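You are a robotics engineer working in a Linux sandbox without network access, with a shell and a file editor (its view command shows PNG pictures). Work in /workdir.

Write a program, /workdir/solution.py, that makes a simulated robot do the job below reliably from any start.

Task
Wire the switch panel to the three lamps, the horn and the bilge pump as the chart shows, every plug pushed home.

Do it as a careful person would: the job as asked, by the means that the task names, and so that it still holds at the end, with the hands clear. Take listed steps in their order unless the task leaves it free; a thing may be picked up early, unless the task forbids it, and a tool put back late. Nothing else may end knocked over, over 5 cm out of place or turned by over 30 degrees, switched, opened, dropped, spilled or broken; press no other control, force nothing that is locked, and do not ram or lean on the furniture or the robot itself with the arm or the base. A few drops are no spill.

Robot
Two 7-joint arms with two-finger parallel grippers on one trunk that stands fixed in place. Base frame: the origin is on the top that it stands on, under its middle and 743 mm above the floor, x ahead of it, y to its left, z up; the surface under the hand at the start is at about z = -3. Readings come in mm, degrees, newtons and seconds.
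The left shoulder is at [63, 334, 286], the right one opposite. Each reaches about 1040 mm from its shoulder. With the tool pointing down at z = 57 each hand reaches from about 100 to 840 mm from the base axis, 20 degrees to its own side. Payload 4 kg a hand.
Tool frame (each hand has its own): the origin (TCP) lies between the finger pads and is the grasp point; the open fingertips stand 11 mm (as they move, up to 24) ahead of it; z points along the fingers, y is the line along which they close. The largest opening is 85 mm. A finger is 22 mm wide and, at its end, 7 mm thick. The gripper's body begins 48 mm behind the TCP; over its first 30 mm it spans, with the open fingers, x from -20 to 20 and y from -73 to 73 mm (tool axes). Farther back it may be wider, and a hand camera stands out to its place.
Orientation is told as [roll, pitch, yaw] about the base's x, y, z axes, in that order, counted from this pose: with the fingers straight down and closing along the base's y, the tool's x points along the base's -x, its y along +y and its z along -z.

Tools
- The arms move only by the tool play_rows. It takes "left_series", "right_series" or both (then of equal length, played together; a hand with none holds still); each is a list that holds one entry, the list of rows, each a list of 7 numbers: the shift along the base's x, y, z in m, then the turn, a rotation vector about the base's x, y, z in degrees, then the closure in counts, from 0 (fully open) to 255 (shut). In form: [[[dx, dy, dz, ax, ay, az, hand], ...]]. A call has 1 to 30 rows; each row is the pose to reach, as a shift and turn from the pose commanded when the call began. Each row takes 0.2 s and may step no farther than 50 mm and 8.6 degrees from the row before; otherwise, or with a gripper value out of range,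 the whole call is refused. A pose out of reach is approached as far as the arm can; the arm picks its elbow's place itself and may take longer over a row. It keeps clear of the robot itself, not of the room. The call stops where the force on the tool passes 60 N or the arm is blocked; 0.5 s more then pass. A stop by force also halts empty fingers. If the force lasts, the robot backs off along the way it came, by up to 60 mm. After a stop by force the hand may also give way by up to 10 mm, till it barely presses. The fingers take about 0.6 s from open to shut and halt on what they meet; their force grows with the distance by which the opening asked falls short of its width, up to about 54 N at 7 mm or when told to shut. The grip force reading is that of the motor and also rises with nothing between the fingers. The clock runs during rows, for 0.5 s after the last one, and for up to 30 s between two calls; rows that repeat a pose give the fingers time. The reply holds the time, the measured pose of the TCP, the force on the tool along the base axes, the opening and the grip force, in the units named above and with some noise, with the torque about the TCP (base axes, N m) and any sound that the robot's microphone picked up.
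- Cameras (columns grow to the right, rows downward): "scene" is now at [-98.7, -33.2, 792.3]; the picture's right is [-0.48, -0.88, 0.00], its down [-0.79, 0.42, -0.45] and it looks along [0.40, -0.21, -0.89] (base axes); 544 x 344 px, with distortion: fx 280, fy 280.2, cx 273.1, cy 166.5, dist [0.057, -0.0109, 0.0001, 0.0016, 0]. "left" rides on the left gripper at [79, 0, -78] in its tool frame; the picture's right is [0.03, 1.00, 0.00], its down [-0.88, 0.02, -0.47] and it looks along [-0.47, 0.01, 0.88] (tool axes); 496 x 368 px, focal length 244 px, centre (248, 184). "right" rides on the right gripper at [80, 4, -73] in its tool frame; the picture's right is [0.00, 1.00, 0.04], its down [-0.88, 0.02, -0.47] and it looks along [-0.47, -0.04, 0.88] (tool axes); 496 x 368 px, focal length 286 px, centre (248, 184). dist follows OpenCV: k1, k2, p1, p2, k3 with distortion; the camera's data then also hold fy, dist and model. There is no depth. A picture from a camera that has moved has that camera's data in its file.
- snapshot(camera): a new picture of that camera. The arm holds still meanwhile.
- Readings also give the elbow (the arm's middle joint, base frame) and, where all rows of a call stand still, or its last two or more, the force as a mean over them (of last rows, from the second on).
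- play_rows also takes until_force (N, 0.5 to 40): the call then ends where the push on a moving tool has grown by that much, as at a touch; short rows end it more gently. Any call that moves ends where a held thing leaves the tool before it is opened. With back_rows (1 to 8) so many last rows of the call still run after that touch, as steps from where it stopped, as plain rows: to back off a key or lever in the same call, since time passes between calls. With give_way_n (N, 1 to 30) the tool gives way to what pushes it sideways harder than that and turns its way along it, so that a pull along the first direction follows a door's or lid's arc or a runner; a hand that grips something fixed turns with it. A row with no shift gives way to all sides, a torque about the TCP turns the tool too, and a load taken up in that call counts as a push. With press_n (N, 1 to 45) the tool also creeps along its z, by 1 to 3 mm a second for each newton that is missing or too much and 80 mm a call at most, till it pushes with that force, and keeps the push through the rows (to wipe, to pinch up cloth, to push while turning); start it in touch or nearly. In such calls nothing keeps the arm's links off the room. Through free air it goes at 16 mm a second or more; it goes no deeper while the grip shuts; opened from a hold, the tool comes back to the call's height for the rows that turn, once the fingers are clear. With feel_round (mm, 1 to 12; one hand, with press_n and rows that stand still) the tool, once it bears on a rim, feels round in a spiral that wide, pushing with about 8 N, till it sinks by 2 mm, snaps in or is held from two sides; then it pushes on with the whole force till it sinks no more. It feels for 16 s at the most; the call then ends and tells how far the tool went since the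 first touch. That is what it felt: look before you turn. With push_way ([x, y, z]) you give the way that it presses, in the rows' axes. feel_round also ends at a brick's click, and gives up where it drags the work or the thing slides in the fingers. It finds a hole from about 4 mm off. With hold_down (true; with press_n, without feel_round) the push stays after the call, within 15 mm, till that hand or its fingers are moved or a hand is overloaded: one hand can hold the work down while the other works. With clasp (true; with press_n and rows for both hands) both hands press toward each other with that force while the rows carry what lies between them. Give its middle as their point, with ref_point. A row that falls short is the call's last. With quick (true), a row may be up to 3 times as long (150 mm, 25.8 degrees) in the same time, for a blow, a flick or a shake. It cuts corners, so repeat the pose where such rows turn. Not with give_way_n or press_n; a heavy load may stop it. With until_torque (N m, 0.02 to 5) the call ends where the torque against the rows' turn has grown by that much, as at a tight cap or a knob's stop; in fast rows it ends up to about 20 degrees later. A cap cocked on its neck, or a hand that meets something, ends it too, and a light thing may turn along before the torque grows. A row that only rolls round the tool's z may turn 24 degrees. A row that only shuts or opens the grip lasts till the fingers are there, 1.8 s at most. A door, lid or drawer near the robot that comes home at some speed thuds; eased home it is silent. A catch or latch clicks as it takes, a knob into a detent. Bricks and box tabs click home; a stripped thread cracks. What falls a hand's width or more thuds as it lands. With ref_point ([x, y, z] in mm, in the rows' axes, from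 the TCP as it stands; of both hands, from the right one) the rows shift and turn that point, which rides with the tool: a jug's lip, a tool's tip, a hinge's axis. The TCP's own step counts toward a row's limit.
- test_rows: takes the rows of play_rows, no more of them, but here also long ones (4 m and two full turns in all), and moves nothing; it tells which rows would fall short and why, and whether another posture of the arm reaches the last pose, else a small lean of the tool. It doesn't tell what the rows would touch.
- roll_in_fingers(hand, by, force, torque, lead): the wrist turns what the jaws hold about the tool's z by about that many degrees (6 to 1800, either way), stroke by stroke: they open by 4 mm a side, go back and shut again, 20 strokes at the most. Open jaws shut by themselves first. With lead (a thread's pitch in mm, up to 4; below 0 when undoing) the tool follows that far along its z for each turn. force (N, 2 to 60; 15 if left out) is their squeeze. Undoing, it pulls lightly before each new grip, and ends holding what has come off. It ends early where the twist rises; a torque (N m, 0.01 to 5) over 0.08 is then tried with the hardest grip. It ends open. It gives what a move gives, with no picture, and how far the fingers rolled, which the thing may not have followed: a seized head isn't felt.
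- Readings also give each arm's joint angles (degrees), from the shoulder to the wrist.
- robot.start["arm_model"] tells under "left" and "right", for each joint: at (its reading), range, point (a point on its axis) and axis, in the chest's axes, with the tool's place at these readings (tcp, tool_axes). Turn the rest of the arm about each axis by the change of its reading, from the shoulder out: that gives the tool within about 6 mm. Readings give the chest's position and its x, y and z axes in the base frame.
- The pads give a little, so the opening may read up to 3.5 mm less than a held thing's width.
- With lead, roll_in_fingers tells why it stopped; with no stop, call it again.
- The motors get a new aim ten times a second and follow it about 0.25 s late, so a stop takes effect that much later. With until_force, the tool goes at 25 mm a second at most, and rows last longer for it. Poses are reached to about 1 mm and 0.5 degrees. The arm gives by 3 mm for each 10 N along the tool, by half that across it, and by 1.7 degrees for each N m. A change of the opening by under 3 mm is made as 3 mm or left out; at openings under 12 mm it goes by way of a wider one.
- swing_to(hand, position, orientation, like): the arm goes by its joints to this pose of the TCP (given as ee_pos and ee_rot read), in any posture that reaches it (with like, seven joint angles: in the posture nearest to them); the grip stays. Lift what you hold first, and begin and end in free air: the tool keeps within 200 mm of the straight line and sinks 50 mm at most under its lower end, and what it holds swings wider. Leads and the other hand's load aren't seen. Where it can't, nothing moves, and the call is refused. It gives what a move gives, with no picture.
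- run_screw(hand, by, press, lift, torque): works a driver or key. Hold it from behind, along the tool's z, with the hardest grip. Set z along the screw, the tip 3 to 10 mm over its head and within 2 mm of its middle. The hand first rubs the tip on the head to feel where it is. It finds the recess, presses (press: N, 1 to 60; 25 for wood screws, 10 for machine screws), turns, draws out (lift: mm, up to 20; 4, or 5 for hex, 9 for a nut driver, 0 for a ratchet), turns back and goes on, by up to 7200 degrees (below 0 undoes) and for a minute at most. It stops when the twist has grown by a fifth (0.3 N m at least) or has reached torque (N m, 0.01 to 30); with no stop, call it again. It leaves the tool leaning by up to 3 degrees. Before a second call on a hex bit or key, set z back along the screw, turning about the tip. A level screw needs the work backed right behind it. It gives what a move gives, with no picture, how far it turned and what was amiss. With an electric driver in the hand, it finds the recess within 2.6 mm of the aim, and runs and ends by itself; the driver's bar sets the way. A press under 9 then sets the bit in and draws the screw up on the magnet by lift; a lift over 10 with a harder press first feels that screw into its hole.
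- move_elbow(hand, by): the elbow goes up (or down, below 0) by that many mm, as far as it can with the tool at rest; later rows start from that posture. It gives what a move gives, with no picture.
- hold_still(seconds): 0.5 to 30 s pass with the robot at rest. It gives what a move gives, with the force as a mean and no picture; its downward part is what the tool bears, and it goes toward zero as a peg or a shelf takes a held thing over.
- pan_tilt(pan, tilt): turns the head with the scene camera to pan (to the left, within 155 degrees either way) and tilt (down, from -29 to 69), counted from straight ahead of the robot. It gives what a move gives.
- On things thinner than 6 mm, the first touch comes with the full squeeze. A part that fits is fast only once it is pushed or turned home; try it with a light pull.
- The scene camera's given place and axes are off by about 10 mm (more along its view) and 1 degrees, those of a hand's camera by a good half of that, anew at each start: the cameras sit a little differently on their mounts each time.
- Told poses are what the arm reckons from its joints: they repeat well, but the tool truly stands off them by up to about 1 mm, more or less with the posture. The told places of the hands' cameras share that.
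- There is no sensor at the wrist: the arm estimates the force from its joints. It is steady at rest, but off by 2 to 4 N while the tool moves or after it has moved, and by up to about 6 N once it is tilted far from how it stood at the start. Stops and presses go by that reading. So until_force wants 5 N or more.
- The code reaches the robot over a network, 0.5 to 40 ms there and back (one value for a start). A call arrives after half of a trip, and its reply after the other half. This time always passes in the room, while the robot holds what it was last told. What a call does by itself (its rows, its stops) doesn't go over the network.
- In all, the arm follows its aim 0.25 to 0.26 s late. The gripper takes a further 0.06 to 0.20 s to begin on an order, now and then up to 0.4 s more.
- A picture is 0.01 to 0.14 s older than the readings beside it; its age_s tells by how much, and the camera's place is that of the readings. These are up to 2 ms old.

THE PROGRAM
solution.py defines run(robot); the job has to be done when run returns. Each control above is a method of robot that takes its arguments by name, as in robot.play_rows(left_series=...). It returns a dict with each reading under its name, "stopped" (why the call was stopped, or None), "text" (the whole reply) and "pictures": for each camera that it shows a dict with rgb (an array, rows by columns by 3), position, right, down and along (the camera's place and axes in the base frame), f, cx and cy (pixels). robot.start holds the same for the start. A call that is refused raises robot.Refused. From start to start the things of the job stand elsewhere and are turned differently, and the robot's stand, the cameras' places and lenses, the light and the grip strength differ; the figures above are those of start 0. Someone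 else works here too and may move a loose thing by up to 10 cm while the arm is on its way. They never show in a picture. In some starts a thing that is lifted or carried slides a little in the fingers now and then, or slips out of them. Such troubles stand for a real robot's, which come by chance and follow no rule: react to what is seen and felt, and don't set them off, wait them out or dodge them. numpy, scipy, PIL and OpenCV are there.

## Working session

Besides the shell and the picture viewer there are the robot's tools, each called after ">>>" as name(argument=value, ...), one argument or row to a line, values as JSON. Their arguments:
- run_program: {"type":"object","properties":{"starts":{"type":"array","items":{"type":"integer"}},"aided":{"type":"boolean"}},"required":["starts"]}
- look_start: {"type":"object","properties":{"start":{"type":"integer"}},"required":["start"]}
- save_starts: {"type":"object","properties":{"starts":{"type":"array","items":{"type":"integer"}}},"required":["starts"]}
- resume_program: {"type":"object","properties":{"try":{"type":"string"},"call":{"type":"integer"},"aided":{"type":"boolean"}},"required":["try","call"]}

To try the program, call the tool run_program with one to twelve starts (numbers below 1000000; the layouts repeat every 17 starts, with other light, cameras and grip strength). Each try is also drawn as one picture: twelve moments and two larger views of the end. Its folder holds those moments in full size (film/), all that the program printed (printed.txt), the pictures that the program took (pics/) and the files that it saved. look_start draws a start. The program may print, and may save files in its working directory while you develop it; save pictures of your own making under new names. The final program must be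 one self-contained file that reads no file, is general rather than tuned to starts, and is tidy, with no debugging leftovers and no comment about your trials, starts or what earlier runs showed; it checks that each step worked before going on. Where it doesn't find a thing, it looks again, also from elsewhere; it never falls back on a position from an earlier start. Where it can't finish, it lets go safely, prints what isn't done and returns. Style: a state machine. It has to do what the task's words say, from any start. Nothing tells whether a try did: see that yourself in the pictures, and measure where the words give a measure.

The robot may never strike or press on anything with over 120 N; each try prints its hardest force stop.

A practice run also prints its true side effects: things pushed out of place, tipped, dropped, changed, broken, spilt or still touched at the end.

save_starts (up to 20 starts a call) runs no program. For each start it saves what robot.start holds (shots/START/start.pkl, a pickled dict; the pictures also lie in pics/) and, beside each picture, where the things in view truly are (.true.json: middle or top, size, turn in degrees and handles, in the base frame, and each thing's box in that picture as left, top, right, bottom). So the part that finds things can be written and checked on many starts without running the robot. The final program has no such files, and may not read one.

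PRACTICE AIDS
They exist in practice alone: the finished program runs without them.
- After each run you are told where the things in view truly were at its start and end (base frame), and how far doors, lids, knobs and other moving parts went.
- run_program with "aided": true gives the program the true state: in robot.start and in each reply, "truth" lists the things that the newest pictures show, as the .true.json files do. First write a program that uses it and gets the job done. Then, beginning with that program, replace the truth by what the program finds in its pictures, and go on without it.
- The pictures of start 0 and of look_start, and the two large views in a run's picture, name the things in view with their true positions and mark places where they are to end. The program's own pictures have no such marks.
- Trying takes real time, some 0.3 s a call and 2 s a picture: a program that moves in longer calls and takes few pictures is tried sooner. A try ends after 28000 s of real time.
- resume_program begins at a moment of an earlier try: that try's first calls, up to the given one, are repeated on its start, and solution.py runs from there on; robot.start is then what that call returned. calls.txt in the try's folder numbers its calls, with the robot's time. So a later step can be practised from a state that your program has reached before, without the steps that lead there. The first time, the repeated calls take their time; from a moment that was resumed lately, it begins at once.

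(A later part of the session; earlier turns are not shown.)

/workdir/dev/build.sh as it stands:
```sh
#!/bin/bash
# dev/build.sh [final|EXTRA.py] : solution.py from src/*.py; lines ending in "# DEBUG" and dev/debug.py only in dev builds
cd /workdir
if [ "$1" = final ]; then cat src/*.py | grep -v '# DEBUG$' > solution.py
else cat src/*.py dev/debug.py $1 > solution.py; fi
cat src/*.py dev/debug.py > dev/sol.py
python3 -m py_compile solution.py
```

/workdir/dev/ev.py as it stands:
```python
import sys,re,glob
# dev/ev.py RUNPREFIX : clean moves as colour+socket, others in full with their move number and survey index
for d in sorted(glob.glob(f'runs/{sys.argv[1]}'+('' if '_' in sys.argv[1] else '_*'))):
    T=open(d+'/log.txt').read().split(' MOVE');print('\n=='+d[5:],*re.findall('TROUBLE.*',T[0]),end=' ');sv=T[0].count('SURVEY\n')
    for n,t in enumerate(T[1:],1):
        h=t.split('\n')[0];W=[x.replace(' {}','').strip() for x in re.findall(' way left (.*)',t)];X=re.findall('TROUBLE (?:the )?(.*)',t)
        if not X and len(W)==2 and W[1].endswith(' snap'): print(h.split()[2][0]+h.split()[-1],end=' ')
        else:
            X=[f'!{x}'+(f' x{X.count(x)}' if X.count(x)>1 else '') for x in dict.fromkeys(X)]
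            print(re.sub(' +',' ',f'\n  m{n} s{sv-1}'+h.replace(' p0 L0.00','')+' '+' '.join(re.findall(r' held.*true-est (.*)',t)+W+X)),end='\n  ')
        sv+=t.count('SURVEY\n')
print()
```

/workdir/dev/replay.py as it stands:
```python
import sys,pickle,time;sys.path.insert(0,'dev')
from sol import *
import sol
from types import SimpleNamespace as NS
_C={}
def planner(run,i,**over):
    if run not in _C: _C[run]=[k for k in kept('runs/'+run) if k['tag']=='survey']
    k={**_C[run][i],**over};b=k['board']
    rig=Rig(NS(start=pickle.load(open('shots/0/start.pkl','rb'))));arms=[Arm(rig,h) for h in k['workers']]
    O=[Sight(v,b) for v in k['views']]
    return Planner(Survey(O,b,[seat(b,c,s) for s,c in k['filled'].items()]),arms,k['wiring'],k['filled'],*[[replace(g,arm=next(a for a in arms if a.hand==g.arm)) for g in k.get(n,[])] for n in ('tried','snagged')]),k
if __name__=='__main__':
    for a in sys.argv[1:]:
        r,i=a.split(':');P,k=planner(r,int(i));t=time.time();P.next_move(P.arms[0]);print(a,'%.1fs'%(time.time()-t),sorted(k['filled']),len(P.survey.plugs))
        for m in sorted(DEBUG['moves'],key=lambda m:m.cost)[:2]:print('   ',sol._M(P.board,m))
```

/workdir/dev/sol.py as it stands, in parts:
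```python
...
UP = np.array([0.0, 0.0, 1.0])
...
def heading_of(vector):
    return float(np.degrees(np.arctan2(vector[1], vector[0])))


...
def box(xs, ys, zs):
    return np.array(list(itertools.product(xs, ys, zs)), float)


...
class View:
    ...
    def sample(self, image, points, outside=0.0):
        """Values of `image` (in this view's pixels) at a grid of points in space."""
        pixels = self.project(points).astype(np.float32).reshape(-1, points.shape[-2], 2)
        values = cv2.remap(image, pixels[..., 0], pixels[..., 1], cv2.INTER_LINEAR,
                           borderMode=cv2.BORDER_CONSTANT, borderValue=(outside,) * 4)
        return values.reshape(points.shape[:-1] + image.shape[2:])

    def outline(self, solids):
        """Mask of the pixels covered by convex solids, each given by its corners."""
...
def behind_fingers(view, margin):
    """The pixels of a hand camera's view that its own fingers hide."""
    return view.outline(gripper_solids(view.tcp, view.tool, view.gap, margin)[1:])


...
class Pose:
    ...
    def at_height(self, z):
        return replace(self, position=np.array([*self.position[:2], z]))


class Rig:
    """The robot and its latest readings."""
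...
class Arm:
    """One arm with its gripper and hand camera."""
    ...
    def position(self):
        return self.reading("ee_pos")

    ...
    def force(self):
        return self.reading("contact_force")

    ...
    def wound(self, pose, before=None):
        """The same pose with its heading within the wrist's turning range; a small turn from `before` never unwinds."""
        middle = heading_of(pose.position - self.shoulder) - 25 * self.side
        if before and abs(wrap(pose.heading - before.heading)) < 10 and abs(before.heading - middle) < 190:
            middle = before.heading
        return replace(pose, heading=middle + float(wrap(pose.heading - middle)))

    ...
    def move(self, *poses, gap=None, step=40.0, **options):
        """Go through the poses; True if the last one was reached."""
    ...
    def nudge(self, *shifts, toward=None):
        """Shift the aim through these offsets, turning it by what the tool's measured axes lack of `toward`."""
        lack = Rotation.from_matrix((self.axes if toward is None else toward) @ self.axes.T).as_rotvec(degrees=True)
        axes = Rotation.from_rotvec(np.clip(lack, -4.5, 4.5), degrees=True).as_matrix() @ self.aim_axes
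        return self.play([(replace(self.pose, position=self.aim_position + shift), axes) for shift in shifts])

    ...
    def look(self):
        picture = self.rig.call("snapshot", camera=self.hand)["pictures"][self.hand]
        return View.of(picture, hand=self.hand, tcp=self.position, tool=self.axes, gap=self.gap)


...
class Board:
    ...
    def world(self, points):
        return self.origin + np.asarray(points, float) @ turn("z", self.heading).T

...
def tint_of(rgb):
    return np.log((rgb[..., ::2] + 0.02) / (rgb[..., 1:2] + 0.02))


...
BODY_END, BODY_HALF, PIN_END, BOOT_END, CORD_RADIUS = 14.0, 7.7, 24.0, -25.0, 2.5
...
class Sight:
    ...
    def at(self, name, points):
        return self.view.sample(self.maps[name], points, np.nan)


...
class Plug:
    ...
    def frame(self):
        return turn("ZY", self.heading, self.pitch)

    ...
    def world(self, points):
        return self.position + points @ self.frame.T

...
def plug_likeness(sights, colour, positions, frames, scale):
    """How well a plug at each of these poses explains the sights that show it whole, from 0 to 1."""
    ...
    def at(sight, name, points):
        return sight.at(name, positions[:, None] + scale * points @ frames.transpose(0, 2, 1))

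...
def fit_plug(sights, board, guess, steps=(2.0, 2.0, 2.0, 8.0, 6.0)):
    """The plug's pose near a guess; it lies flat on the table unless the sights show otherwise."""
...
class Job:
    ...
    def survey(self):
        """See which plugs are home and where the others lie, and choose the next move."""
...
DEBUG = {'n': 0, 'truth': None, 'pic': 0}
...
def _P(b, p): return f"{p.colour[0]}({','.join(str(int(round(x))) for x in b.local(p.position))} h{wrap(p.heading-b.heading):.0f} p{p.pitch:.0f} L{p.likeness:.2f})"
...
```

```bash
cd /workdir && python3 dev/ev.py 038 | grep -v '^ *$' | cut -c1-230
```

```text
==038_start68017 
 m1 s0 4.8 l y(-115,306,9 h48) w7 a0 g21 r0 p0 c0.5 -> y(-219,220,9 h48) 
 m2 s1 5.1 l r(-178,201,2 h30) w7 a0 g21 r0 p0 c0.5 -> r(-255,137,2 h30) 
 m3 s2 4.2 l g(-39,117,8 h7 p-1 L0.85) w15 a-4 g29 r0 p-1 c0.6 -> g(-206,116,8 h0) 
  r0 
 m5 s4 0.1 l r(-139,112,2 h0) w7 a0 g21 r0 p0 c0.6 -> r(-239,113,2 h0) 
 m6 s5 0.2 l r(-49,121,9 h18 p4 L0.74) w15 a-15 g29 r0 p-0 c3.2 -> r(-206,20,8 h15) !fingers met something on the way down
 m7 s6 1.0 r r(-49,115,10 h14 p10 L0.78) w15 a-15 g29 r0 p6 c3.3 -> r(-206,164,8 h15) !fingers met something on the way down
 m8 s7 -1.8 r r(-53,109,10 h15 p9 L0.76) w15 a-12 g29 r0 p4 c4.2 -> 5 !fingers met something on the way down
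 m9 s8 -0.2 l r(-52,115,8 h20 p0 L0.76) w15 a-8 g27 r0 p-5 c5.8 -> 5 !fingers met something on the way down
 m10 s9 0.9 l r(-52,111,10 h14 p10 L0.78) w15 a-12 g25 r0 p6 c6.9 -> 5 !fingers met something on the way down
 m11 s10 1.9 r r(-51,114,9 h17 p4 L0.81) w15 a-12 g27 r0 p-1 c7.9 -> 5 !fingers met something on the way down
 m12 s11 3.5 r r(-54,108,9 h12 p8 L0.83) w15 a-8 g29 r0 p2 c9.5 -> 5 !fingers met something on the way down
  r5 y1 y6 
 m16 s15 2.8 r g(-166,70,7 h12 p0 L0.81) w15 a-4 g29 r0 p0 c0.5 -> g(-206,52,8 h15) 
  w7 w2 b3 b8 g9 g4 
==038_start68040 r5 r0 
 m3 s2 3.3 l w(-104,-91,8 h-33 p0 L0.91) w16 a-4 g30 r0 p0 c0.7 -> w(-222,-76,8 h-30) 
  b3 b8 g9 g4 y1 y6 w7 w2 
==038_start68065 
 m1 s0 1.7 l r(-94,159,8 h31 p0 L0.86) w16 a-4 g28 r0 p0 c0.7 -> 5 8.1 3.6 3.6 0.2 snap
 m2 s1 -1.0 l g(-90,153,2 h-42) w7 a0 g21 r0 p0 c0.7 -> g(-240,143,2 h-42) 
  r0 w7 w2 b3 b8 
 m8 s7 0.6 l g(-232,104,8 h-139 p0 L0.89) w16 a-4 g30 r0 p0 c0.6 -> 9 9.5 2.9 thudsnap
  g4 
 m10 s9 5.3 l y(-220,305,2 h-33) w7 a0 g21 r0 p0 c0.7 -> y(-272,320,2 h-33) 
 m11 s10 5.9 l y(-316,358,11 h-54) w7 a0 g21 r0 p0 c0.7 -> y(-282,222,11 h-54) 
 m12 s11 6.3 l y(-266,320,2 h-41) w7 a0 g21 r0 p0 c0.7 -> y(-309,230,2 h-41) 
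 m13 s12 5.9 l y(-230,332,2 h-28) w7 a-0 g18 r0 p0 c0.8 -> y(-285,328,2 h-28) 
 m14 s13 7.4 l y(-277,324,2 h-26) w7 a0 g21 r0 p0 c1.7 -> y(-319,238,2 h-26) 
 m15 s14 6.7 l y(-313,205,2 h-4) w7 a0 g21 r0 p0 c0.7 -> y(-298,344,2 h-4) 
 m16 s15 8.3 l y(-275,361,8 h-19 p0 L0.57) w16 a-19 g26 r4 p0 c3.7 -> y(-222,356,8 h30) 
 m17 s16 3.1 l y(-216,317,9 h24 p-2 L0.57) w16 a-4 g28 r0 p-2 c3.1 -> 1 !yellow lead is not where it was seen
 m18 s17 4.4 l y(-216,318,9 h24 p-2 L0.59) w16 a-8 g28 r0 p-7 c4.4 -> 1 !yellow lead is not where it was seen
 m19 s18 5.9 l y(-217,318,9 h24 p-2 L0.58) w16 a-0 g26 r0 p3 c5.9 -> 1 !yellow lead is not where it was seen
  y1 y6 
==038_start68070 
 m1 s0 3.2 l g(-97,144,8 h38 p0 L0.89) w15 a-4 g29 r0 p0 c0.7 -> g(-206,148,8 h45) 
  r0 r5 
 m4 s3 3.5 l g(-104,31,8 h8 p0 L0.88) w15 a-4 g29 r0 p0 c0.6 -> g(-206,28,8 h15) 
  w7 
 m6 s5 -5.4 l w(-197,-7,9 h-77 p4 L0.92) w15 a-4 g29 r0 p4 c0.6 -> 2 5.5 2.3 0.1 snap
  b3 b8 g9 g4 y1 y6 
==038_start68089 
 m1 s0 4.3 l y(-84,300,7 h-4 p0 L0.75) w15 a-4 g29 r0 p-5 c0.9 -> y(-174,300,8 h0) 
 m2 s1 4.3 l y(-122,355,8 h6 p0 L0.84) w15 a-4 g29 r4 p-10 c1.2 -> y(-222,356,8 h15) 
  r0 r5 
 m5 s4 3.6 l g(-126,57,7 h29 p0 L0.83) w15 a-4 g29 r0 p0 c0.6 -> g(-198,60,8 h30) 
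  y1 y6 
 m8 s7 3.7 l g(-128,0,8 h25 p-1 L0.89) w15 a-4 g29 r0 p-1 c0.6 -> g(-222,-20,8 h30) 
  w7 w2 b3 b8 g9 g4 
==038_start69802 
 m1 s0 5.1 l r(-178,202,2 h28) w7 a0 g21 r0 p0 c0.5 -> r(-255,138,2 h28) 
 m2 s1 5.0 l r(-225,160,8 h44) w7 a0 g21 r0 p0 c0.6 -> r(-260,100,8 h44) 
 m3 s2 5.1 l r(-261,99,2 h52) w7 a0 g21 r0 p0 c0.6 -> r(-296,39,2 h52) 
 m4 s3 5.1 l w(-76,-21,8 h40 p0 L0.92) w15 a-4 g29 r0 p0 c0.6 -> w(-222,-20,8 h45) 
 m5 s4 4.1 l w(-110,-93,8 h25 p0 L0.93) w15 a-4 g29 r0 p0 c0.7 -> w(-222,-92,8 h0) 
  b3 b8 g9 g4 w7 
 m11 s10 -5.4 l w(-205,-15,9 h-96 p4 L0.92) w15 a-4 g29 r0 p4 c0.6 -> 2 5.9 2.0 -0.3 snap
 m12 s11 2.2 l y(-85,334,8 h42 p0 L0.89) w15 a-12 g25 r0 p-5 c2.2 -> 1 !fingers met something on the way down
 m13 s12 2.0 r y(-86,333,8 h43 p0 L0.90) w15 a-4 g25 r0 p0 c2.0 -> 1 !fingers met something on the way down
  y1 y6 
 m16 s15 5.7 l r(-267,48,2 h58) w7 a0 g21 r0 p0 c0.7 -> r(-319,30,2 h58) 
 m17 s16 5.4 l r(-240,66,8 h11 p0 L0.84) w15 a14 g29 r0 p0 c1.9 -> r(-214,20,8 h15) 
 m18 s17 6.4 l r(-246,29,8 h35 p0 L0.83) w15 a-19 g29 r0 p0 c2.4 -> r(-222,92,8 h30) 
 m19 s18 1.2 r r(-222,93,9 h36 p0 L0.89) w15 a-4 g29 r0 p0 c1.2 -> 5 8.2 4.5 4.0 3.9 4.0 !red plug did not snap home
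  r0 r5 
==038_start69825 r5 r0 
 m3 s2 4.0 l w(-103,-91,8 h-34 p0 L0.93) w16 a-4 g30 r0 p0 c0.7 -> w(-222,-76,8 h-30) 
  b3 b8 
 m6 s5 0.5 r g(-115,42,8 h-100 p0 L0.91) w16 a-4 g30 r0 p0 c0.5 -> 9 !cord holds the plug back
 m7 s6 5.0 r g(-104,95,2 h-57) w7 a0 g21 r0 p0 c0.6 -> g(-209,153,2 h-57) 
  y1 y6 w7 w2 g9 
 m13 s12 1.0 l g(-110,-123,14 h-83) w7 a0 g21 r0 p0 c0.7 -> g(-149,-147,14 h-83) 
 m14 s13 -2.6 l g(-109,-50,11 h39 p-5 L0.85) w16 a-4 g30 r0 p-5 c3.4 -> 4 !cord holds the plug back
  g4 
==038_start69850 r5 
 m2 s1 -0.7 l r(-69,185,3 h-34) w7 a0 g21 r0 p0 c1.0 -> r(-214,225,3 h-34) 
  r0 w7 w2 b3 b8 
 m8 s7 0.6 l g(-252,110,9 h-144 p0 L0.90) w16 a-4 g30 r0 p0 c0.6 -> 9 7.0 0.4 thudsnap
 m9 s8 -5.0 l g(-109,-16,13 h121 p14 L0.82) w16 a-4 g27 r0 p14 c1.0 -> 4 6.6 6.3 7.2 !green plug did not snap home
  g4 y1 y6 
==038_start69856 
 m1 s0 4.8 l w(-155,-121,8 h2 p0 L0.90) w16 a-4 g30 r0 p0 c0.7 -> w(-222,-124,8 h0) 
 m2 s1 3.7 l w(-156,-44,8 h-4 p0 L0.89) w16 a-4 g30 r0 p0 c0.6 -> w(-222,-44,8 h0) 
  b3 b8 g9 g4 
 m7 s6 3.4 r r(-130,240,8 h-8 p0 L0.88) w16 a-4 g30 r0 p0 c0.6 -> r(-134,348,8 h-15) 
  y6 y1 r0 r5 w7 w2 
==038_start69881 
 m1 s0 4.2 r y(-77,276,8 h-10 p-1 L0.77) w15 a-4 g29 r0 p-1 c0.7 -> y(-174,276,8 h-15) 
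 m2 s1 3.3 l y(-102,328,8 h-15 p0 L0.81) w15 a-4 g29 r0 p0 c0.5 -> y(-134,436,8 h-15) 
  r5 r0 y1 y6 w7 w2 
 m9 s8 4.3 r g(-102,-84,8 h-66 p0 L0.89) w15 a-4 g29 r0 p0 c0.6 -> g(-222,-84,8 h-45) 
 m10 s9 3.9 r g(-108,-26,8 h-31 p0 L0.87) w15 a-4 g29 r0 p0 c0.6 -> g(-222,-12,8 h-30) 
  b3 b8 g9 g4 
==038_start69900 
 m1 s0 4.1 r y(-104,379,8 h15 p0 L0.86) w15 a-4 g29 r0 p0 c0.7 -> y(-134,436,8 h15) 
 m2 s1 3.1 r y(-92,245,7 h-29 p0 L0.77) w15 a-4 g29 r0 p0 c0.6 -> y(-174,276,8 h-30) 
  r0 r5 
 m5 s4 3.5 r g(-72,41,7 h-25 p0 L0.83) w15 a-4 g29 r0 p0 c0.6 -> g(-206,132,8 h-30) 
 m6 s5 3.1 r g(-154,60,8 h-3 p-1 L0.83) w15 a-4 g29 r0 p-1 c0.5 -> g(-206,52,8 h0) 
  w7 w2 y1 y6 b3 b8 g9 g4 
==038_start69920 
 m1 s0 5.0 l w(-105,-114,8 h-4 p0 L0.90) w15 a-4 g29 r0 p0 c0.6 -> w(-222,-84,8 h0) 
  b3 b8 g9 g4 
 m6 s5 4.7 l r(-140,146,9 h46 p0 L0.86) w15 a-4 g29 r0 p0 c0.5 -> r(-206,132,8 h45) 
 m7 s6 3.8 l r(-117,66,8 h29 p0 L0.84) w15 a-4 g29 r0 p0 c0.5 -> r(-206,60,8 h30) 
  y1 y6 w7 w2 
 m12 s11 5.0 l r(-229,87,2 h7) w7 a0 g21 r0 p0 c0.5 -> r(-232,-48,2 h7) 
 m13 s12 5.4 l r(-213,-77,2 h35) w7 a0 g21 r0 p0 c0.6 -> r(-261,-104,2 h35) 
  r5 r0 
```

```bash
cd /workdir; cat dev/mv.py; grep -n -i "force on the tool\|passed\|60 N\|overload" runs/038_start69825/log.txt | cut -c1-330; grep -n -i "force on the tool\|passed\|60 N\|overload" runs/027_start119065/log.txt | cut -c1-330
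```

```text
import sys,re
# dev/mv.py RUN N [FROMSTATE] : compact calls of the N-th move
t=open(f'runs/{sys.argv[1]}/log.txt').read().split(' MOVE')[int(sys.argv[2])]
if len(sys.argv)>3: t=t[t.index(sys.argv[3]):]
t=t.split('SURVEY')[0] if len(sys.argv)<5 else t
t=re.sub(r"play_ | q [-\d,]+ sw -?\d+|[\[\]',]","",t) if len(sys.argv)<5 else re.sub(r"play_ |[\[\]']","",t)
print(re.sub(' +',' ',t))
281:   #259 t433.5 play_ r [249.6, -346.9, 74.3] [9.9, 1.9, 70.5] F [-1.5, -1.6, -0.5] g 15.9 q -53,40,-67,140,-129,-45,14 sw 40 ['until_force'] stopped in row 11 (right hand): the force on the tool changed by as much as was asked; the commanded pose now  
291:   #266 t460.8 play_ r [271.8, -119.0, 31.9] [-0.1, 0.1, -110.7] F [-1.8, -0.2, 2.4] g 15.9 q 0,57,-69,132,-104,-54,127 sw 54 ['until_force'] stopped in row 21 (right hand): the force on the tool passed its limit at 108 N (the readings are from after t 
587:   #529 t890.3 play_ l [319.9, -278.1, 72.5] [-0.1, -0.5, -11.1] F [1.5, -0.6, 0.4] g 15.9 q 49,71,-60,49,-123,-81,-79 sw 57 ['until_force'] stopped in row 2 (left hand): the force on the tool changed by as much as was asked; the commanded pose now li 
463:   #404 t663.4 play_ l [469.4, 50.6, 77.4] [-0.9, -15.3, 24.0] F [2.0, -0.6, -0.6] g 17.1 q 6,55,-62,102,-107,-67,-122 sw 48 ['until_force'] stopped in row 9 (left hand): the force on the tool changed by as much as was asked; the commanded pose now li 
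497:   #434 t736.4 play_ l [188.3, 2.8, 77.4] [0.9, 0.0, -76.5] F [6.5, 1.2, -0.4] g 16.0 q 24,53,-72,121,-116,-59,-55 sw 52 ['until_force'] stopped in row 8 (left hand): the force on the tool changed by as much as was asked; the commanded pose now li 
532:   #465 t817.6 play_ l [512.1, 49.5, 77.3] [0.1, -1.5, -12.3] F [3.6, -0.6, -1.0] g 16.7 q 1,59,-60,86,-124,-66,-60 sw 49 ['until_force'] stopped in row 5 (left hand): the force on the tool changed by as much as was asked; the commanded pose now li 
627:   #558 t959.3 play_ l [585.2, 73.4, 31.0] [0.1, -1.7, 2.0] F [-2.2, 0.7, 0.9] g 18.2 q 1,66,-56,75,-122,-66,-64 sw 50 ['until_force'] stopped in row 1 (left hand): the force on the tool passed its limit at 60 N (the readings are from after the  
633:   #561 t968.5 play_ l [584.1, 72.9, 36.6] [-0.2, 0.1, 2.6] F [-1.1, 2.3, 1.2] g 17.9 q 1,66,-56,73,-124,-67,-63 sw 50 ['until_force'] stopped in row 18 (left hand): the force on the tool changed by as much as was asked; the commanded pose now l 
```

```bash
cd /workdir && python3 dev/mv.py 038_start69825 6 | cut -c1-250 | head -24; echo; python3 dev/mv.py 038_start69825 14 | cut -c1-250 | head -24
```

```text
 0.5 r g(-115428 h-100 p0 L0.91) w16 a-4 g30 r0 p0 c0.5 -> 9
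GRASP
 #242 t398.0 l 348.8 379.4 311.5 -0.2 8.2 -3.8 F 1.8 0.1 0.0 g 84.7 
 #243 t400.2 l 338.9 524.5 349.8 0.1 0.0 0.0 F 1.6 -1.5 -0.9 g 84.7 
 #244 t402.3 r 323.0 -435.1 295.4 -0.1 0.1 55.5 F -0.7 -2.1 1.4 g 29.6 
 #245 t404.4 r 307.9 -345.2 241.0 -0.1 0.2 110.6 F -2.1 -0.5 3.0 g 29.6 
 #246 t405.9 move_ r 308.1 -345.3 240.9 -0.1 0.2 110.4 F -0.8 -1.4 1.3 g 29.6 
 #247 t408.0 r 293.4 -254.7 186.4 0.2 0.0 166.0 F -0.9 -1.7 1.3 g 29.6 
 #248 t410.2 r 279.4 -164.7 132.3 -0.1 -0.3 -138.6 F -0.1 -1.8 1.7 g 29.6 
 #249 t411.5 move_ r 279.2 -164.9 132.6 -0.1 -0.2 -138.7 F -0.9 -1.5 1.3 g 29.6 
 #250 t413.1 r 271.1 -119.5 74.8 -0.2 -0.1 -111.0 F -1.7 -1.6 1.6 g 29.6 
 fit g(-115428 h-100 p-1 L0.94) 
 #252 t414.0 r 271.5 -119.5 66.8 -0.2 -0.5 -111.1 F -1.5 -1.2 2.7 g 29.6 
 #253 t416.5 r 272.4 -119.8 16.8 -0.1 -1.0 -111.1 F -1.4 -0.4 1.5 g 29.6 until_force 
 #254 t417.9 r 272.4 -119.7 16.8 -0.1 -1.0 -111.1 F -1.3 -0.4 1.6 g 15.9 
CARRY
 #255 t420.7 r 272.5 -120.1 75.1 -0.1 -1.0 -111.2 F -0.8 -1.2 -0.5 g 15.9 until_force 
 #256 t421.5 r 272.3 -120.0 74.7 -0.1 -1.0 -111.1 F -0.8 -1.3 -0.4 g 15.9 until_force 
 #257 t427.7 r 258.2 -261.5 74.9 5.2 -3.2 139.4 F -0.9 1.1 0.9 g 15.9 until_force 
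 #258 t429.0 move_ r 258.1 -261.2 74.7 5.2 -3.2 139.5 F -1.1 0.4 0.9 g 15.9 
 #259 t433.5 r 249.6 -346.9 74.3 9.9 1.9 70.5 F -1.5 -1.6 -0.5 g 15.9 until_force stopped in row 11 (right hand): the force on the tool changed by as much as was asked; the commanded pose now 
TROUBLE the cord holds the plug back
RECOVER
LAY_DOWN

 -2.6 l g(-109-5011 h39 p-5 L0.85) w16 a-4 g30 r0 p-5 c3.4 -> 4
GRASP
 #519 t872.8 l 285.6 -122.6 140.9 0.1 3.1 17.0 F 1.2 0.6 -2.5 g 30.4 
 #520 t874.2 l 249.0 -220.7 79.4 0.0 -5.3 28.0 F 1.2 -0.8 -0.5 g 30.4 
 fit g(-110-5212 h38 p5 L0.86) 
 #522 t876.0 l 259.9 -215.3 73.3 -0.1 5.2 26.9 F 1.3 -0.4 -1.4 g 30.4 
 #523 t878.6 l 255.9 -217.5 23.3 -0.2 5.2 26.9 F 3.2 0.8 1.5 g 30.4 until_force 
 #524 t879.9 l 255.4 -217.6 23.6 -0.2 5.1 26.9 F 2.9 0.7 2.3 g 15.9 
CARRY
 #525 t882.5 l 255.4 -217.6 75.0 0.2 4.9 27.0 F 1.3 0.0 -1.5 g 15.9 until_force 
 #526 t883.2 l 255.3 -217.7 74.5 0.2 4.9 27.0 F 1.4 0.0 -1.4 g 15.9 until_force 
 #527 t886.7 l 275.7 -269.1 75.8 0.0 0.1 -11.3 F 1.7 0.8 -1.4 g 15.9 until_force 
 #528 t889.1 l 319.8 -277.9 74.7 0.0 0.1 -11.3 F 0.2 -0.9 -1.1 g 15.9 until_force 
 #529 t890.3 l 319.9 -278.1 72.5 -0.1 -0.5 -11.1 F 1.5 -0.6 0.4 g 15.9 until_force stopped in row 2 (left hand): the force on the tool changed by as much as was asked; the commanded pose now li 
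TROUBLE the cord holds the plug back
RECOVER
LAY_DOWN
 #530 t891.4 l 305.9 -275.3 72.2 0.0 0.0 -11.1 F 2.6 -0.2 -2.4 g 15.9 until_force 
 #531 t892.1 l 306.0 -275.3 74.7 0.0 0.0 -11.1 F 2.2 0.5 -2.2 g 15.9 until_force 
 #532 t898.8 l 256.2 -221.9 75.7 -0.2 -0.1 24.2 F 3.3 -0.8 -1.9 g 15.9 until_force 
 #533 t899.8 l 253.1 -218.2 75.1 -0.3 0.0 26.6 F 2.5 -0.5 -1.0 g 15.9 until_force 
 #534 t904.3 l 252.8 -219.1 27.1 0.0 0.1 27.0 F 3.0 0.3 1.5 g 15.9 until_force 
 #535 t905.4 l 252.5 -219.2 26.0 0.0 0.1 26.9 F 0.9 0.1 -0.4 g 25.5 
 #536 t909.0 l 252.4 -218.5 83.2 0.0 0.1 26.9 F 2.5 0.4 -0.6 g 25.5 until_force 
```

```bash
cd /workdir && sed -n '284,300p' runs/038_start69825/log.txt | cut -c1-270; echo; sed -n '615,636p' runs/027_start119065/log.txt | cut -c1-200;  sed -n '262,270p' runs/038_start69825/calls.txt; python3 dev/top.py 038_start69825:5,6 -200 250
```

```text
LAY_DOWN
   #260 t434.2 play_ r [249.9, -347.0, 75.2] [9.9, 1.9, 71.0] F [-1.3, -1.4, -0.6] g 15.9 q -53,40,-68,140,-129,-46,15 sw 40 ['until_force']  
   #261 t440.8 play_ r [256.2, -271.9, 74.8] [8.3, 1.2, 129.1] F [-0.7, -2.8, -0.7] g 15.9 q -27,46,-75,140,-121,-55,36 sw 48 ['until_force']  
   #262 t447.3 play_ r [264.1, -198.7, 74.6] [3.8, 1.0, -172.5] F [0.4, -0.7, 1.0] g 15.9 q -13,54,-83,139,-111,-63,70 sw 59 ['until_force']  
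   #263 t453.9 play_ r [271.1, -123.6, 75.4] [0.3, 0.6, -114.5] F [-0.8, -1.7, 0.4] g 15.9 q -5,64,-89,131,-108,-73,122 sw 71 ['until_force']  
   #264 t455.2 move_ r [271.3, -123.9, 75.5] [0.4, 0.6, -114.5] F [0.5, -0.8, 0.4] g 15.9 q -4,51,-77,131,-113,-57,129 sw 54   
   #265 t456.2 play_ r [271.9, -119.2, 75.1] [0.4, 0.6, -110.6] F [-1.3, -1.4, 0.8] g 15.9 q -3,52,-77,131,-113,-58,132 sw 54 ['until_force']  
   #266 t460.8 play_ r [271.8, -119.0, 31.9] [-0.1, 0.1, -110.7] F [-1.8, -0.2, 2.4] g 15.9 q 0,57,-69,132,-104,-54,127 sw 54 ['until_force'] stopped in row 21 (right hand): the force on the tool passed its limit at 108 N (the readings are from after t 
   #267 t462.1 play_ r [271.8, -119.1, 32.0] [-0.1, 0.0, -110.7] F [-1.1, -0.4, 1.9] g 25.5 q 0,57,-69,132,-104,-54,127 sw 54   
   #268 t469.0 play_ r [272.5, -118.9, 192.1] [0.0, 0.1, -110.7] F [-1.2, -1.6, -1.3] g 25.5 q -14,43,-95,120,-133,-71,148 sw 55 ['until_force']  
SURVEY
   #269 t471.2 play_ r [292.7, -68.1, 201.4] [-0.1, 5.4, -165.4] F [-2.2, -2.4, 1.1] g 85.3 q -4,29,-77,115,-140,-60,103 sw 35   
   #270 t472.5 move_ r [293.3, -67.7, 200.8] [-0.1, 5.2, -165.4] F [-0.9, -2.4, 1.1] g 85.3 q -5,43,-91,115,-128,-73,89 sw 54   
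   #271 t474.7 play_ r [314.2, -16.8, 210.2] [0.2, 10.8, 139.3] F [-1.0, -3.3, 1.5] g 85.3 q 16,36,-68,100,-135,-76,42 sw 39   
   #272 t476.8 play_ r [335.3, 33.7, 219.4] [-0.1, 15.7, 84.5] F [-2.5, -0.7, 0.7] g 85.3 q 32,43,-49,76,-146,-90,2 sw 35   
   #273 t478.3 move_ r [335.4, 33.5, 219.2] [0.0, 15.7, 84.5] F [-1.7, -2.4, -0.3] g 85.3 q 25,52,-70,76,-133,-99,-8 sw 54   
   #274 t480.4 play_ r [355.9, 84.1, 228.7] [0.0, 21.3, 29.9] F [-1.1, -1.6, 1.7] g 85.3 q 29,57,-59,53,-148,-104,-45 sw 51   

   #549 t946.1 play_ l [220.6, 73.8, 254.4] [0.1, 5.1, -84.4] F [-1.1, 0.8, 0.9] g 84.7 q 0,26,-84,108,-152,-75,-8 sw 35   
 plugs g(-111,158,8 h86 p0 L0.89) g(-234,159,17 h148 p0 L0.57)
 MOVE 5.4 l g(-111,158,8 h86 p0 L0.89) w16 a-4 g30 r0 p0 c5.4 -> 9
GRASP
   #551 t948.8 move_ l [220.5, 73.9, 254.2] [0.1, 5.1, -84.4] F [-2.1, 0.7, 1.4] g 84.7 q 1,41,-98,109,-140,-86,-25 sw 56   
   #552 t950.9 play_ l [445.6, 73.6, 163.2] [-0.1, 2.2, -31.0] F [-1.9, 1.4, 2.1] g 30.4 q -4,52,-72,91,-130,-76,-44 sw 54   
   #553 t952.8 play_ l [585.9, 73.4, 80.5] [-0.1, 0.1, 2.0] F [-1.7, -1.0, 2.1] g 30.4 q 0,63,-58,71,-127,-72,-60 sw 51   
 fit g(-111,158,8 h87 p-2 L0.90) 
   #555 t954.4 play_ l [583.8, 73.0, 72.5] [0.1, -1.6, 3.0] F [-2.0, 1.1, 1.9] g 30.4 q 0,62,-57,74,-125,-69,-64 sw 49   
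   #556 t956.9 play_ l [585.0, 73.3, 22.1] [0.1, -1.6, 3.0] F [-1.8, 2.5, 3.2] g 30.4 q 1,67,-55,75,-122,-65,-66 sw 50 ['until_force']  
   #557 t958.2 play_ l [584.9, 73.2, 22.2] [0.1, -1.6, 2.0] F [-0.7, 0.7, 1.5] g 16.3 q 1,67,-55,75,-122,-65,-65 sw 50   
CARRY
   #558 t959.3 play_ l [585.2, 73.4, 31.0] [0.1, -1.7, 2.0] F [-2.2, 0.7, 0.9] g 18.2 q 1,66,-56,75,-122,-66,-64 sw 50 ['until_force'] stopped in row 1 (left hand): the force on the tool passed its li
TROUBLE the cord holds the plug back
RECOVER
LAY_DOWN
   #559 t963.6 play_ l [585.4, 73.4, 77.7] [0.1, -1.8, 2.0] F [-3.2, 0.7, 0.8] g 18.2 q 0,62,-57,74,-125,-70,-62 sw 50 ['until_force']  
   #560 t964.3 play_ l [584.6, 73.2, 77.4] [0.0, 0.1, 3.0] F [-0.8, 1.0, 0.0] g 18.2 q 0,63,-58,72,-127,-72,-62 sw 51 ['until_force']  
   #561 t968.5 play_ l [584.1, 72.9, 36.6] [-0.2, 0.1, 2.6] F [-1.1, 2.3, 1.2] g 17.9 q 1,66,-56,73,-124,-67,-63 sw 50 ['until_force'] stopped in row 18 (left hand): the force on the tool changed by a
   #562 t969.6 play_ l [585.0, 73.4, 36.3] [-0.2, 0.1, 3.1] F [-1.5, 0.4, 1.9] g 27.7 q 1,66,-56,73,-125,-67,-63 sw 50   
   #563 t976.5 play_ l [585.0, 73.4, 196.5] [-0.2, 0.1, 3.1] F [-1.8, 1.0, 0.4] g 27.7 q 1,55,-61,63,-134,-84,-56 sw 50 ['until_force']  
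SURVEY
262 447.3 s play_rows
263 453.9 s play_rows
264 455.2 s move_elbow
265 456.2 s play_rows
266 460.8 s play_rows
267 462.1 s play_rows
268 469.0 s play_rows
269 471.2 s play_rows
270 472.5 s move_elbow
```

View /workdir/view/sv.png

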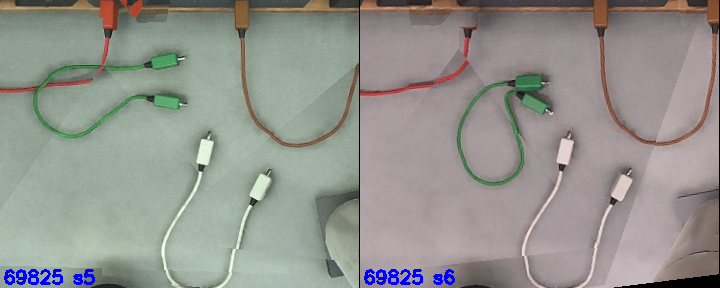

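```bash
cd /workdir && cat > dev/exp_stuck.py <<'EOF'

def run(robot):
    DEBUG['live'] = True
    robot.start['pictures'] = {h: robot.snapshot(camera=h)['pictures'][h] for h in ('left', 'scene', 'right')}
    rig = Rig(robot); arm = Arm(rig, 'right'); arm.asked_gap = 0; arm.pose = arm.wound(arm.pose)
    arm.move(replace(arm.pose.at_height(42), roll=0, pitch=0), step=2.5, until_force=10); arm.look()
    out = []
    for k in range(12):
        arm.nudge(-2 * UP); out.append(f"{arm.position[2]:.0f}:{arm.force[2]:.0f}" + (rig.readings['stopped'] or '')[55:85])
        if k in (4, 8): arm.look()
        if arm.force[2] > 25 or rig.readings['stopped']: break
    arm.look(); print(*out)
EOF
dev/build.sh dev/exp_stuck.py
```

```text
(no output)
```

>>> resume_program(
  try="038_start69825",
  call=265,
)

```text
start 69825: the program ran to its end; ended at 467 s after 18 calls; force stops 0; side effects: wire green lead a is still touched; wire green lead b is still touched; picture: runs/039_start69825/film.png
truly, at the start (base frame, mm): red lead middle [200.0, -15.0, -2.0]; red plug middle [307.0, 15.0, 0.0], turned -96.0 degrees; red plug middle [289.0, -37.0, 0.0], turned -65.0 degrees; yellow lead middle [187.0, 167.0, -5.0]; yellow plug middle [292.0, 178.0, 0.0], turned -95.0 degrees; yellow plug middle [283.0, 114.0, 0.0], turned -104.0 degrees; white lead middle [209.0, -160.0, -5.0]; white plug middle [333.0, -172.0, 0.0], turned -105.0 degrees; white plug middle [257.0, -257.0, 0.0], turned -134.0 degrees; brown plug middle [193.0, -347.0, 0.0], turned -27.0 degrees; brown plug middle [235.0, -376.0, 0.0], turned -25.0 degrees; green lead middle [209.0, -46.0, -2.0]; green plug middle [297.0, -112.0, 0.0], turned -135.0 degrees; green plug middle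 [261.0, -118.0, 0.0], turned -158.0 degrees; wiring chart middle [639.0, -163.0, 153.0], turned -101.0 degrees
truly, at the end (base frame, mm): red lead middle [337.0, 62.0, 13.0]; red plug middle [434.0, 183.0, 30.0], turned -100.0 degrees; red plug middle [379.0, -86.0, 29.0], turned -104.0 degrees; yellow lead middle [187.0, 167.0, -5.0]; yellow plug middle [292.0, 178.0, 0.0], turned -95.0 degrees; yellow plug middle [282.0, 115.0, 0.0], turned -104.0 degrees; white lead middle [86.0, -132.0, -5.0]; white plug middle [200.0, -159.0, 0.0], turned -114.0 degrees; white plug middle [143.0, -218.0, 0.0], turned -129.0 degrees; brown lead middle [238.0, -285.0, 11.0]; brown plug middle [349.0, -234.0, 29.0], turned -101.0 degrees; brown plug middle [320.0, -375.0, 30.0], turned -102.0 degrees; green lead middle [237.0, -71.0, 0.0]; green plug middle [287.0, -130.0, 0.0], turned 165.0 degrees; green plug middle [270.0, -123.0, 14.0], turned 159.0 degrees; wiring chart middle [639.0, -163.0, 153.0], turned -101.0 degrees
40:0 38:1 36:3 34:2 32:2 32:7 32:14 32:19 32:25 32:28
```

```bash
cd /workdir && python3 - <<'EOF'
import cv2,glob,numpy as np
F=sorted(glob.glob('runs/039_start69825/pics/*right.png'))[-5:];print(F)
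cv2.imwrite('view/sv.png',np.hstack([cv2.imread(f)[100:368,100:400] for f in F]))
EOF
```

```text
['runs/039_start69825/pics/308_right.png', 'runs/039_start69825/pics/310_right.png', 'runs/039_start69825/pics/316_right.png', 'runs/039_start69825/pics/321_right.png', 'runs/039_start69825/pics/323_right.png']
```

View /workdir/view/sv.png

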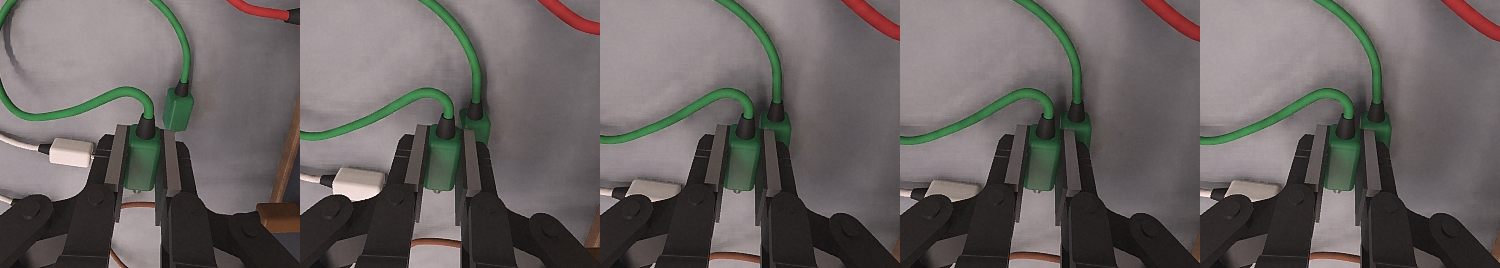

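```bash
cd /workdir && cat dev/crop.py; for m in 6 7 8 12; do python3 dev/mv.py 038_start68017 $m | grep -A2 " fit" | cut -c1-110; done; python3 dev/mv.py 038_start69802 12 | grep -A2 " fit" | cut -c1-110;  python3 dev/mv.py 038_start69802 13 | grep -A2 " fit" | cut -c1-110; python3 dev/top.py 038_start68017:0,3,5,8 038_start69802:11 038_start68065:9,13,16 0 450
```

```text
import sys; sys.path.insert(0,'dev')
from sol import *
# dev/crop.py RUN:TAG:INDEX ... -> view/sv.png: 2x crops about the fingers
I=[];C={}
for a in sys.argv[1:]:
    r,tag,i=a.split(':');C[r]=C.get(r) or kept('runs/'+r);v=[k for k in C[r] if k['tag']==tag][int(i)]['view']
    x,y=v.project(v.tcp+v.tool[:,2]*(19 if tag=='held' else 77));h=60
    I.append(cv2.resize(cv2.getRectSubPix(v.rgb,(2*h,2*h),(float(x),float(y)))[::-1,::-1],None,fx=2,fy=2,interpolation=cv2.INTER_CUBIC))
n=min(len(I),6);I+=[0*I[0]]*(-len(I)%n)
cv2.imwrite('view/sv.png',np.vstack([np.hstack(I[j:j+n]) for j in range(0,len(I),n)])[...,::-1])
 fit r(-5012011 h13 p14 L0.80) 
 #208 t356.8 l 357.5 -17.5 81.1 -0.3 9.4 13.9 F -0.4 -0.6 1.7 g 28.8 
 #209 t359.3 l 352.3 -19.4 45.0 -0.3 8.8 14.0 F 0.1 0.8 3.9 g 28.8 until_force stopped in row 10 (left hand): 
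 fit r(-4911510 h13 p8 L0.85) 
 #230 t391.9 r 349.9 -24.0 77.5 0.1 3.1 14.0 F -0.2 0.4 -0.2 g 28.8 
 #231 t394.3 r 347.9 -24.2 42.5 0.1 3.1 14.0 F -2.0 0.6 1.2 g 28.8 until_force stopped in row 9 (right hand): 
 fit r(-5210910 h12 p10 L0.83) 
 #245 t414.8 r 354.1 -28.3 78.7 -0.1 5.5 13.0 F -1.7 -0.6 0.1 g 29.1 
 #246 t416.9 r 352.8 -28.5 54.1 -0.1 5.3 13.1 F -1.0 1.0 2.7 g 29.1 until_force stopped in row 8 (right hand):
 fit r(-531089 h12 p6 L0.88) 
 #317 t524.3 r 351.9 -29.8 77.9 -0.1 1.3 13.2 F -1.1 0.2 1.0 g 28.8 
 #318 t526.5 r 352.4 -28.6 52.4 -0.4 0.7 13.2 F -1.1 1.5 4.3 g 28.8 until_force stopped in row 8 (right hand):
 fit y(-863338 h42 p0 L0.91) 
 #421 t711.9 l 312.1 182.5 74.1 0.1 -4.9 41.9 F -0.4 1.0 0.4 g 24.8 
 #422 t714.6 l 315.0 184.7 29.3 0.1 -4.9 41.9 F -0.4 1.2 1.1 g 24.8 until_force stopped in row 10 (left hand):
 fit y(-863338 h41 p0 L0.91) 
 #444 t747.6 r 321.6 191.4 73.9 -0.2 -0.1 41.0 F 0.0 0.6 -0.7 g 25.2 
 #445 t750.3 r 321.4 192.1 30.4 -0.1 -0.1 41.0 F 0.3 -1.4 0.0 g 24.8 until_force stopped in row 10 (right hand
```

View /workdir/view/sv.png

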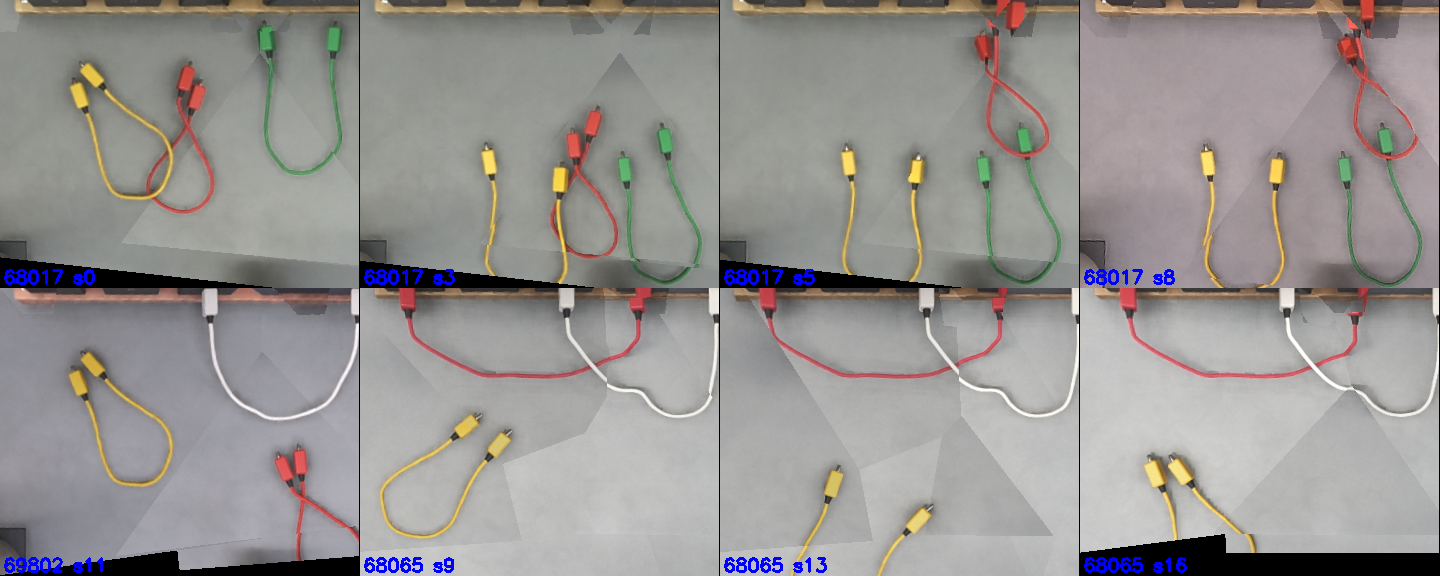

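```bash
cd /workdir && cat dev/t_all.py; sed -n '/^def tint_of/,/^$/p' src/*.py; python3 - <<'EOF'
import sys;sys.path.insert(0,'dev')
from replay import *
P,k=planner('038_start68065',9);b=P.board
print([sol._P(b,p) for p in P.survey.plugs])
I=[]
for pos in ([742,142,1],[683,169,1]):
    g=Plug('yellow',np.array(pos,float),224);f=fit_plug(P.survey.sights,b,g);print(sol._P(b,f))
    for s in P.survey.sights:
        L=plug_likeness([s],'yellow',f.position[None],f.frame[None],b.scale)[0]
        if L==0: continue
        v=s.view;rgb=cv2.GaussianBlur(v.rgb.astype(np.float32),(0,0),.6);top=f.world(box((-6,0,6),(-3,3),(BODY_HALF,)))[None]
        table=v.outline([b.world(box((-300,-20),(-340,430),(0,)))])&~behind_fingers(v,.5);m=np.median(rgb[table],axis=0)
        c=v.sample(rgb,top)[0].mean(0);t=tint_of((c/m)[None,None])[0,0]
        print('  L%.2f'%L,c,m,'viv %.2f hue %.0f'%(np.linalg.norm(t),heading_of(t)),'map %.2f'%s.at('yellow',top).mean(),'dark %.2f'%s.at('dark',f.world(box((-18.5,-20,-21.5),(-1,1),(2,)))[None]).mean())
EOF
```

```text
# all kept surveys: plugs found vs truth
import sys,glob;sys.path.insert(0,'dev')
from replay import *
from multiprocessing import Pool
def one(r):
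    r=r[5:];out=[];n=0;bad=0
    K=[k for k in kept('runs/'+r) if k['tag']=='survey']
    for i in range(min(len(K),14)):
        P,k=planner(r,i);T=[t for t in k['truth'] or [] if t['name'].endswith(' plug')];n+=1
        miss=[s for s,c in k['filled'].items() if is_missing(P.survey.sights[:4],seat(P.board,c,s))]
        tot=len(P.survey.plugs)+len(k['filled'])
        wrong=[p.colour[0] for p in P.survey.plugs if sum(t['name']==p.colour+' plug' for t in T)==2 and min(np.linalg.norm(t['centre']-p.position) for t in T if t['name']==p.colour+' plug')>7]
        if miss or tot!=10: out.append(f"s{i}:{tot}{miss or ''}")
    return r,n,out
if __name__=='__main__':
    for x in Pool(4).map(one,sorted(sum([glob.glob(f'runs/{a}_*') for a in sys.argv[1:]],[]))): print(*x)
def tint_of(rgb):
    return np.log((rgb[..., ::2] + 0.02) / (rgb[..., 1:2] + 0.02))

['y(-163,318,8 h-49 p0 L0.81)']
y(-163,318,8 h-50 p0 L0.81)
  L0.81 [245.1 215.8  97.4] [185.  184.9 184.2] viv 0.78 hue -81 map 1.00 dark 0.92
  L0.75 [216.6 194.6 104.2] [167.6 167.4 166.2] viv 0.61 hue -80 map 0.73 dark 0.92
  L0.86 [226.7 194.6  78.5] [174.8 174.5 171.7] viv 0.88 hue -80 map 1.00 dark 1.00
  L0.81 [244.2 216.3 101.4] [186.3 186.1 184.5] viv 0.74 hue -81 map 0.98 dark 1.00
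y(-183,258,8 h-60 p0 L0.14)
  L0.18 [171.1 156.3 118.4] [185.  184.9 184.2] viv 0.28 hue -72 map 0.35 dark 0.00
  L0.08 [162.7 158.3 145.8] [167.6 167.4 166.2] viv 0.08 hue -70 map 0.06 dark 0.00
  L0.11 [170.6 166.  152.2] [174.8 174.5 171.7] viv 0.07 hue -70 map 0.10 dark 0.00
  L0.11 [182.4 174.  149.1] [186.3 186.1 184.5] viv 0.15 hue -72 map 0.17 dark 0.00
  L0.22 [167.5 144.   85.6] [179.1 178.9 177.6] viv 0.52 hue -73 map 0.63 dark 0.00
```

```bash
cd /workdir && cat > dev/t_pale.py <<'EOF'
import sys;sys.path.insert(0,'dev')
from replay import *
I=[]
for i,pos,h in ((9,(-183,275,8),-40),(13,(-280,326-100,8),-45),(13,(-235,310,8),-15),(16,(-217,318,8),24)):
    P,k=planner('038_start68065',i);b=P.board
    if pos[0]==-280: pos=(-280,203,8)
    f=fit_plug(P.survey.sights,b,Plug('yellow',b.world(pos),b.heading+h));print(i,[sol._P(b,p) for p in P.survey.plugs],'fit',sol._P(b,f))
    for s in P.survey.sights:
        L=plug_likeness([s],'yellow',f.position[None],f.frame[None],b.scale)[0]
        if L==0: continue
        v=s.view;rgb=cv2.GaussianBlur(v.rgb.astype(np.float32),(0,0),.6);top=f.world(box((-6,0,6),(-3,3),(BODY_HALF,)))[None]
        table=v.outline([b.world(box((-300,-20),(-340,430),(0,)))])&~behind_fingers(v,.5);m=np.median(rgb[table],axis=0)
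        c=v.sample(rgb,top)[0].mean(0);t=tint_of((c/m)[None,None])[0,0]
        if len(sys.argv)>1: print('  L%.2f'%L,c.round(),m.round(),'viv %.2f hue %.0f'%(np.linalg.norm(t),heading_of(t)),'map %.2f'%s.at('yellow',top).mean())
EOF
python3 dev/t_pale.py v
```

```text
9 ['y(-163,318,8 h-49 p0 L0.81)'] fit y(-187,277,8 h-39 p0 L0.78)
  L0.81 [245. 219. 107.] [185. 185. 184.] viv 0.70 hue -81 map 0.91
  L0.68 [216. 197. 113.] [168. 167. 166.] viv 0.54 hue -81 map 0.59
  L0.92 [226. 198.  85.] [175. 175. 172.] viv 0.81 hue -81 map 1.00
  L0.78 [243. 218. 109.] [186. 186. 185.] viv 0.68 hue -81 map 0.85
  L0.69 [238. 214. 115.] [179. 179. 178.] viv 0.61 hue -80 map 0.72
13 [] fit y(-280,204,8 h-44 p0 L0.71)
  L0.72 [237. 212. 112.] [179. 179. 178.] viv 0.62 hue -80 map 0.75
  L0.69 [240. 219. 126.] [185. 185. 184.] viv 0.54 hue -80 map 0.59
  L0.71 [234. 213. 125.] [182. 182. 181.] viv 0.53 hue -80 map 0.55
13 [] fit y(-234,309,8 h-16 p0 L0.73)
  L0.69 [221. 204. 125.] [174. 174. 173.] viv 0.48 hue -81 map 0.46
  L0.70 [219. 201. 114.] [166. 166. 165.] viv 0.56 hue -81 map 0.62
  L0.69 [244. 222. 126.] [185. 185. 184.] viv 0.56 hue -80 map 0.61
  L0.68 [236. 217. 125.] [182. 182. 181.] viv 0.54 hue -81 map 0.58
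  L0.83 [213. 193. 100.] [166. 166. 165.] viv 0.64 hue -81 map 0.79
16 ['y(-216,317,9 h24 p-2 L0.57)', 'y(-221,348,8 h1 p0 L0.57)'] fit y(-216,317,8 h24 p0 L0.57)
  L0.55 [202. 174.  96.] [194. 194. 192.] viv 0.59 hue -76 map 0.68
  L0.59 [191. 162.  79.] [175. 175. 175.] viv 0.72 hue -77 map 0.86
```

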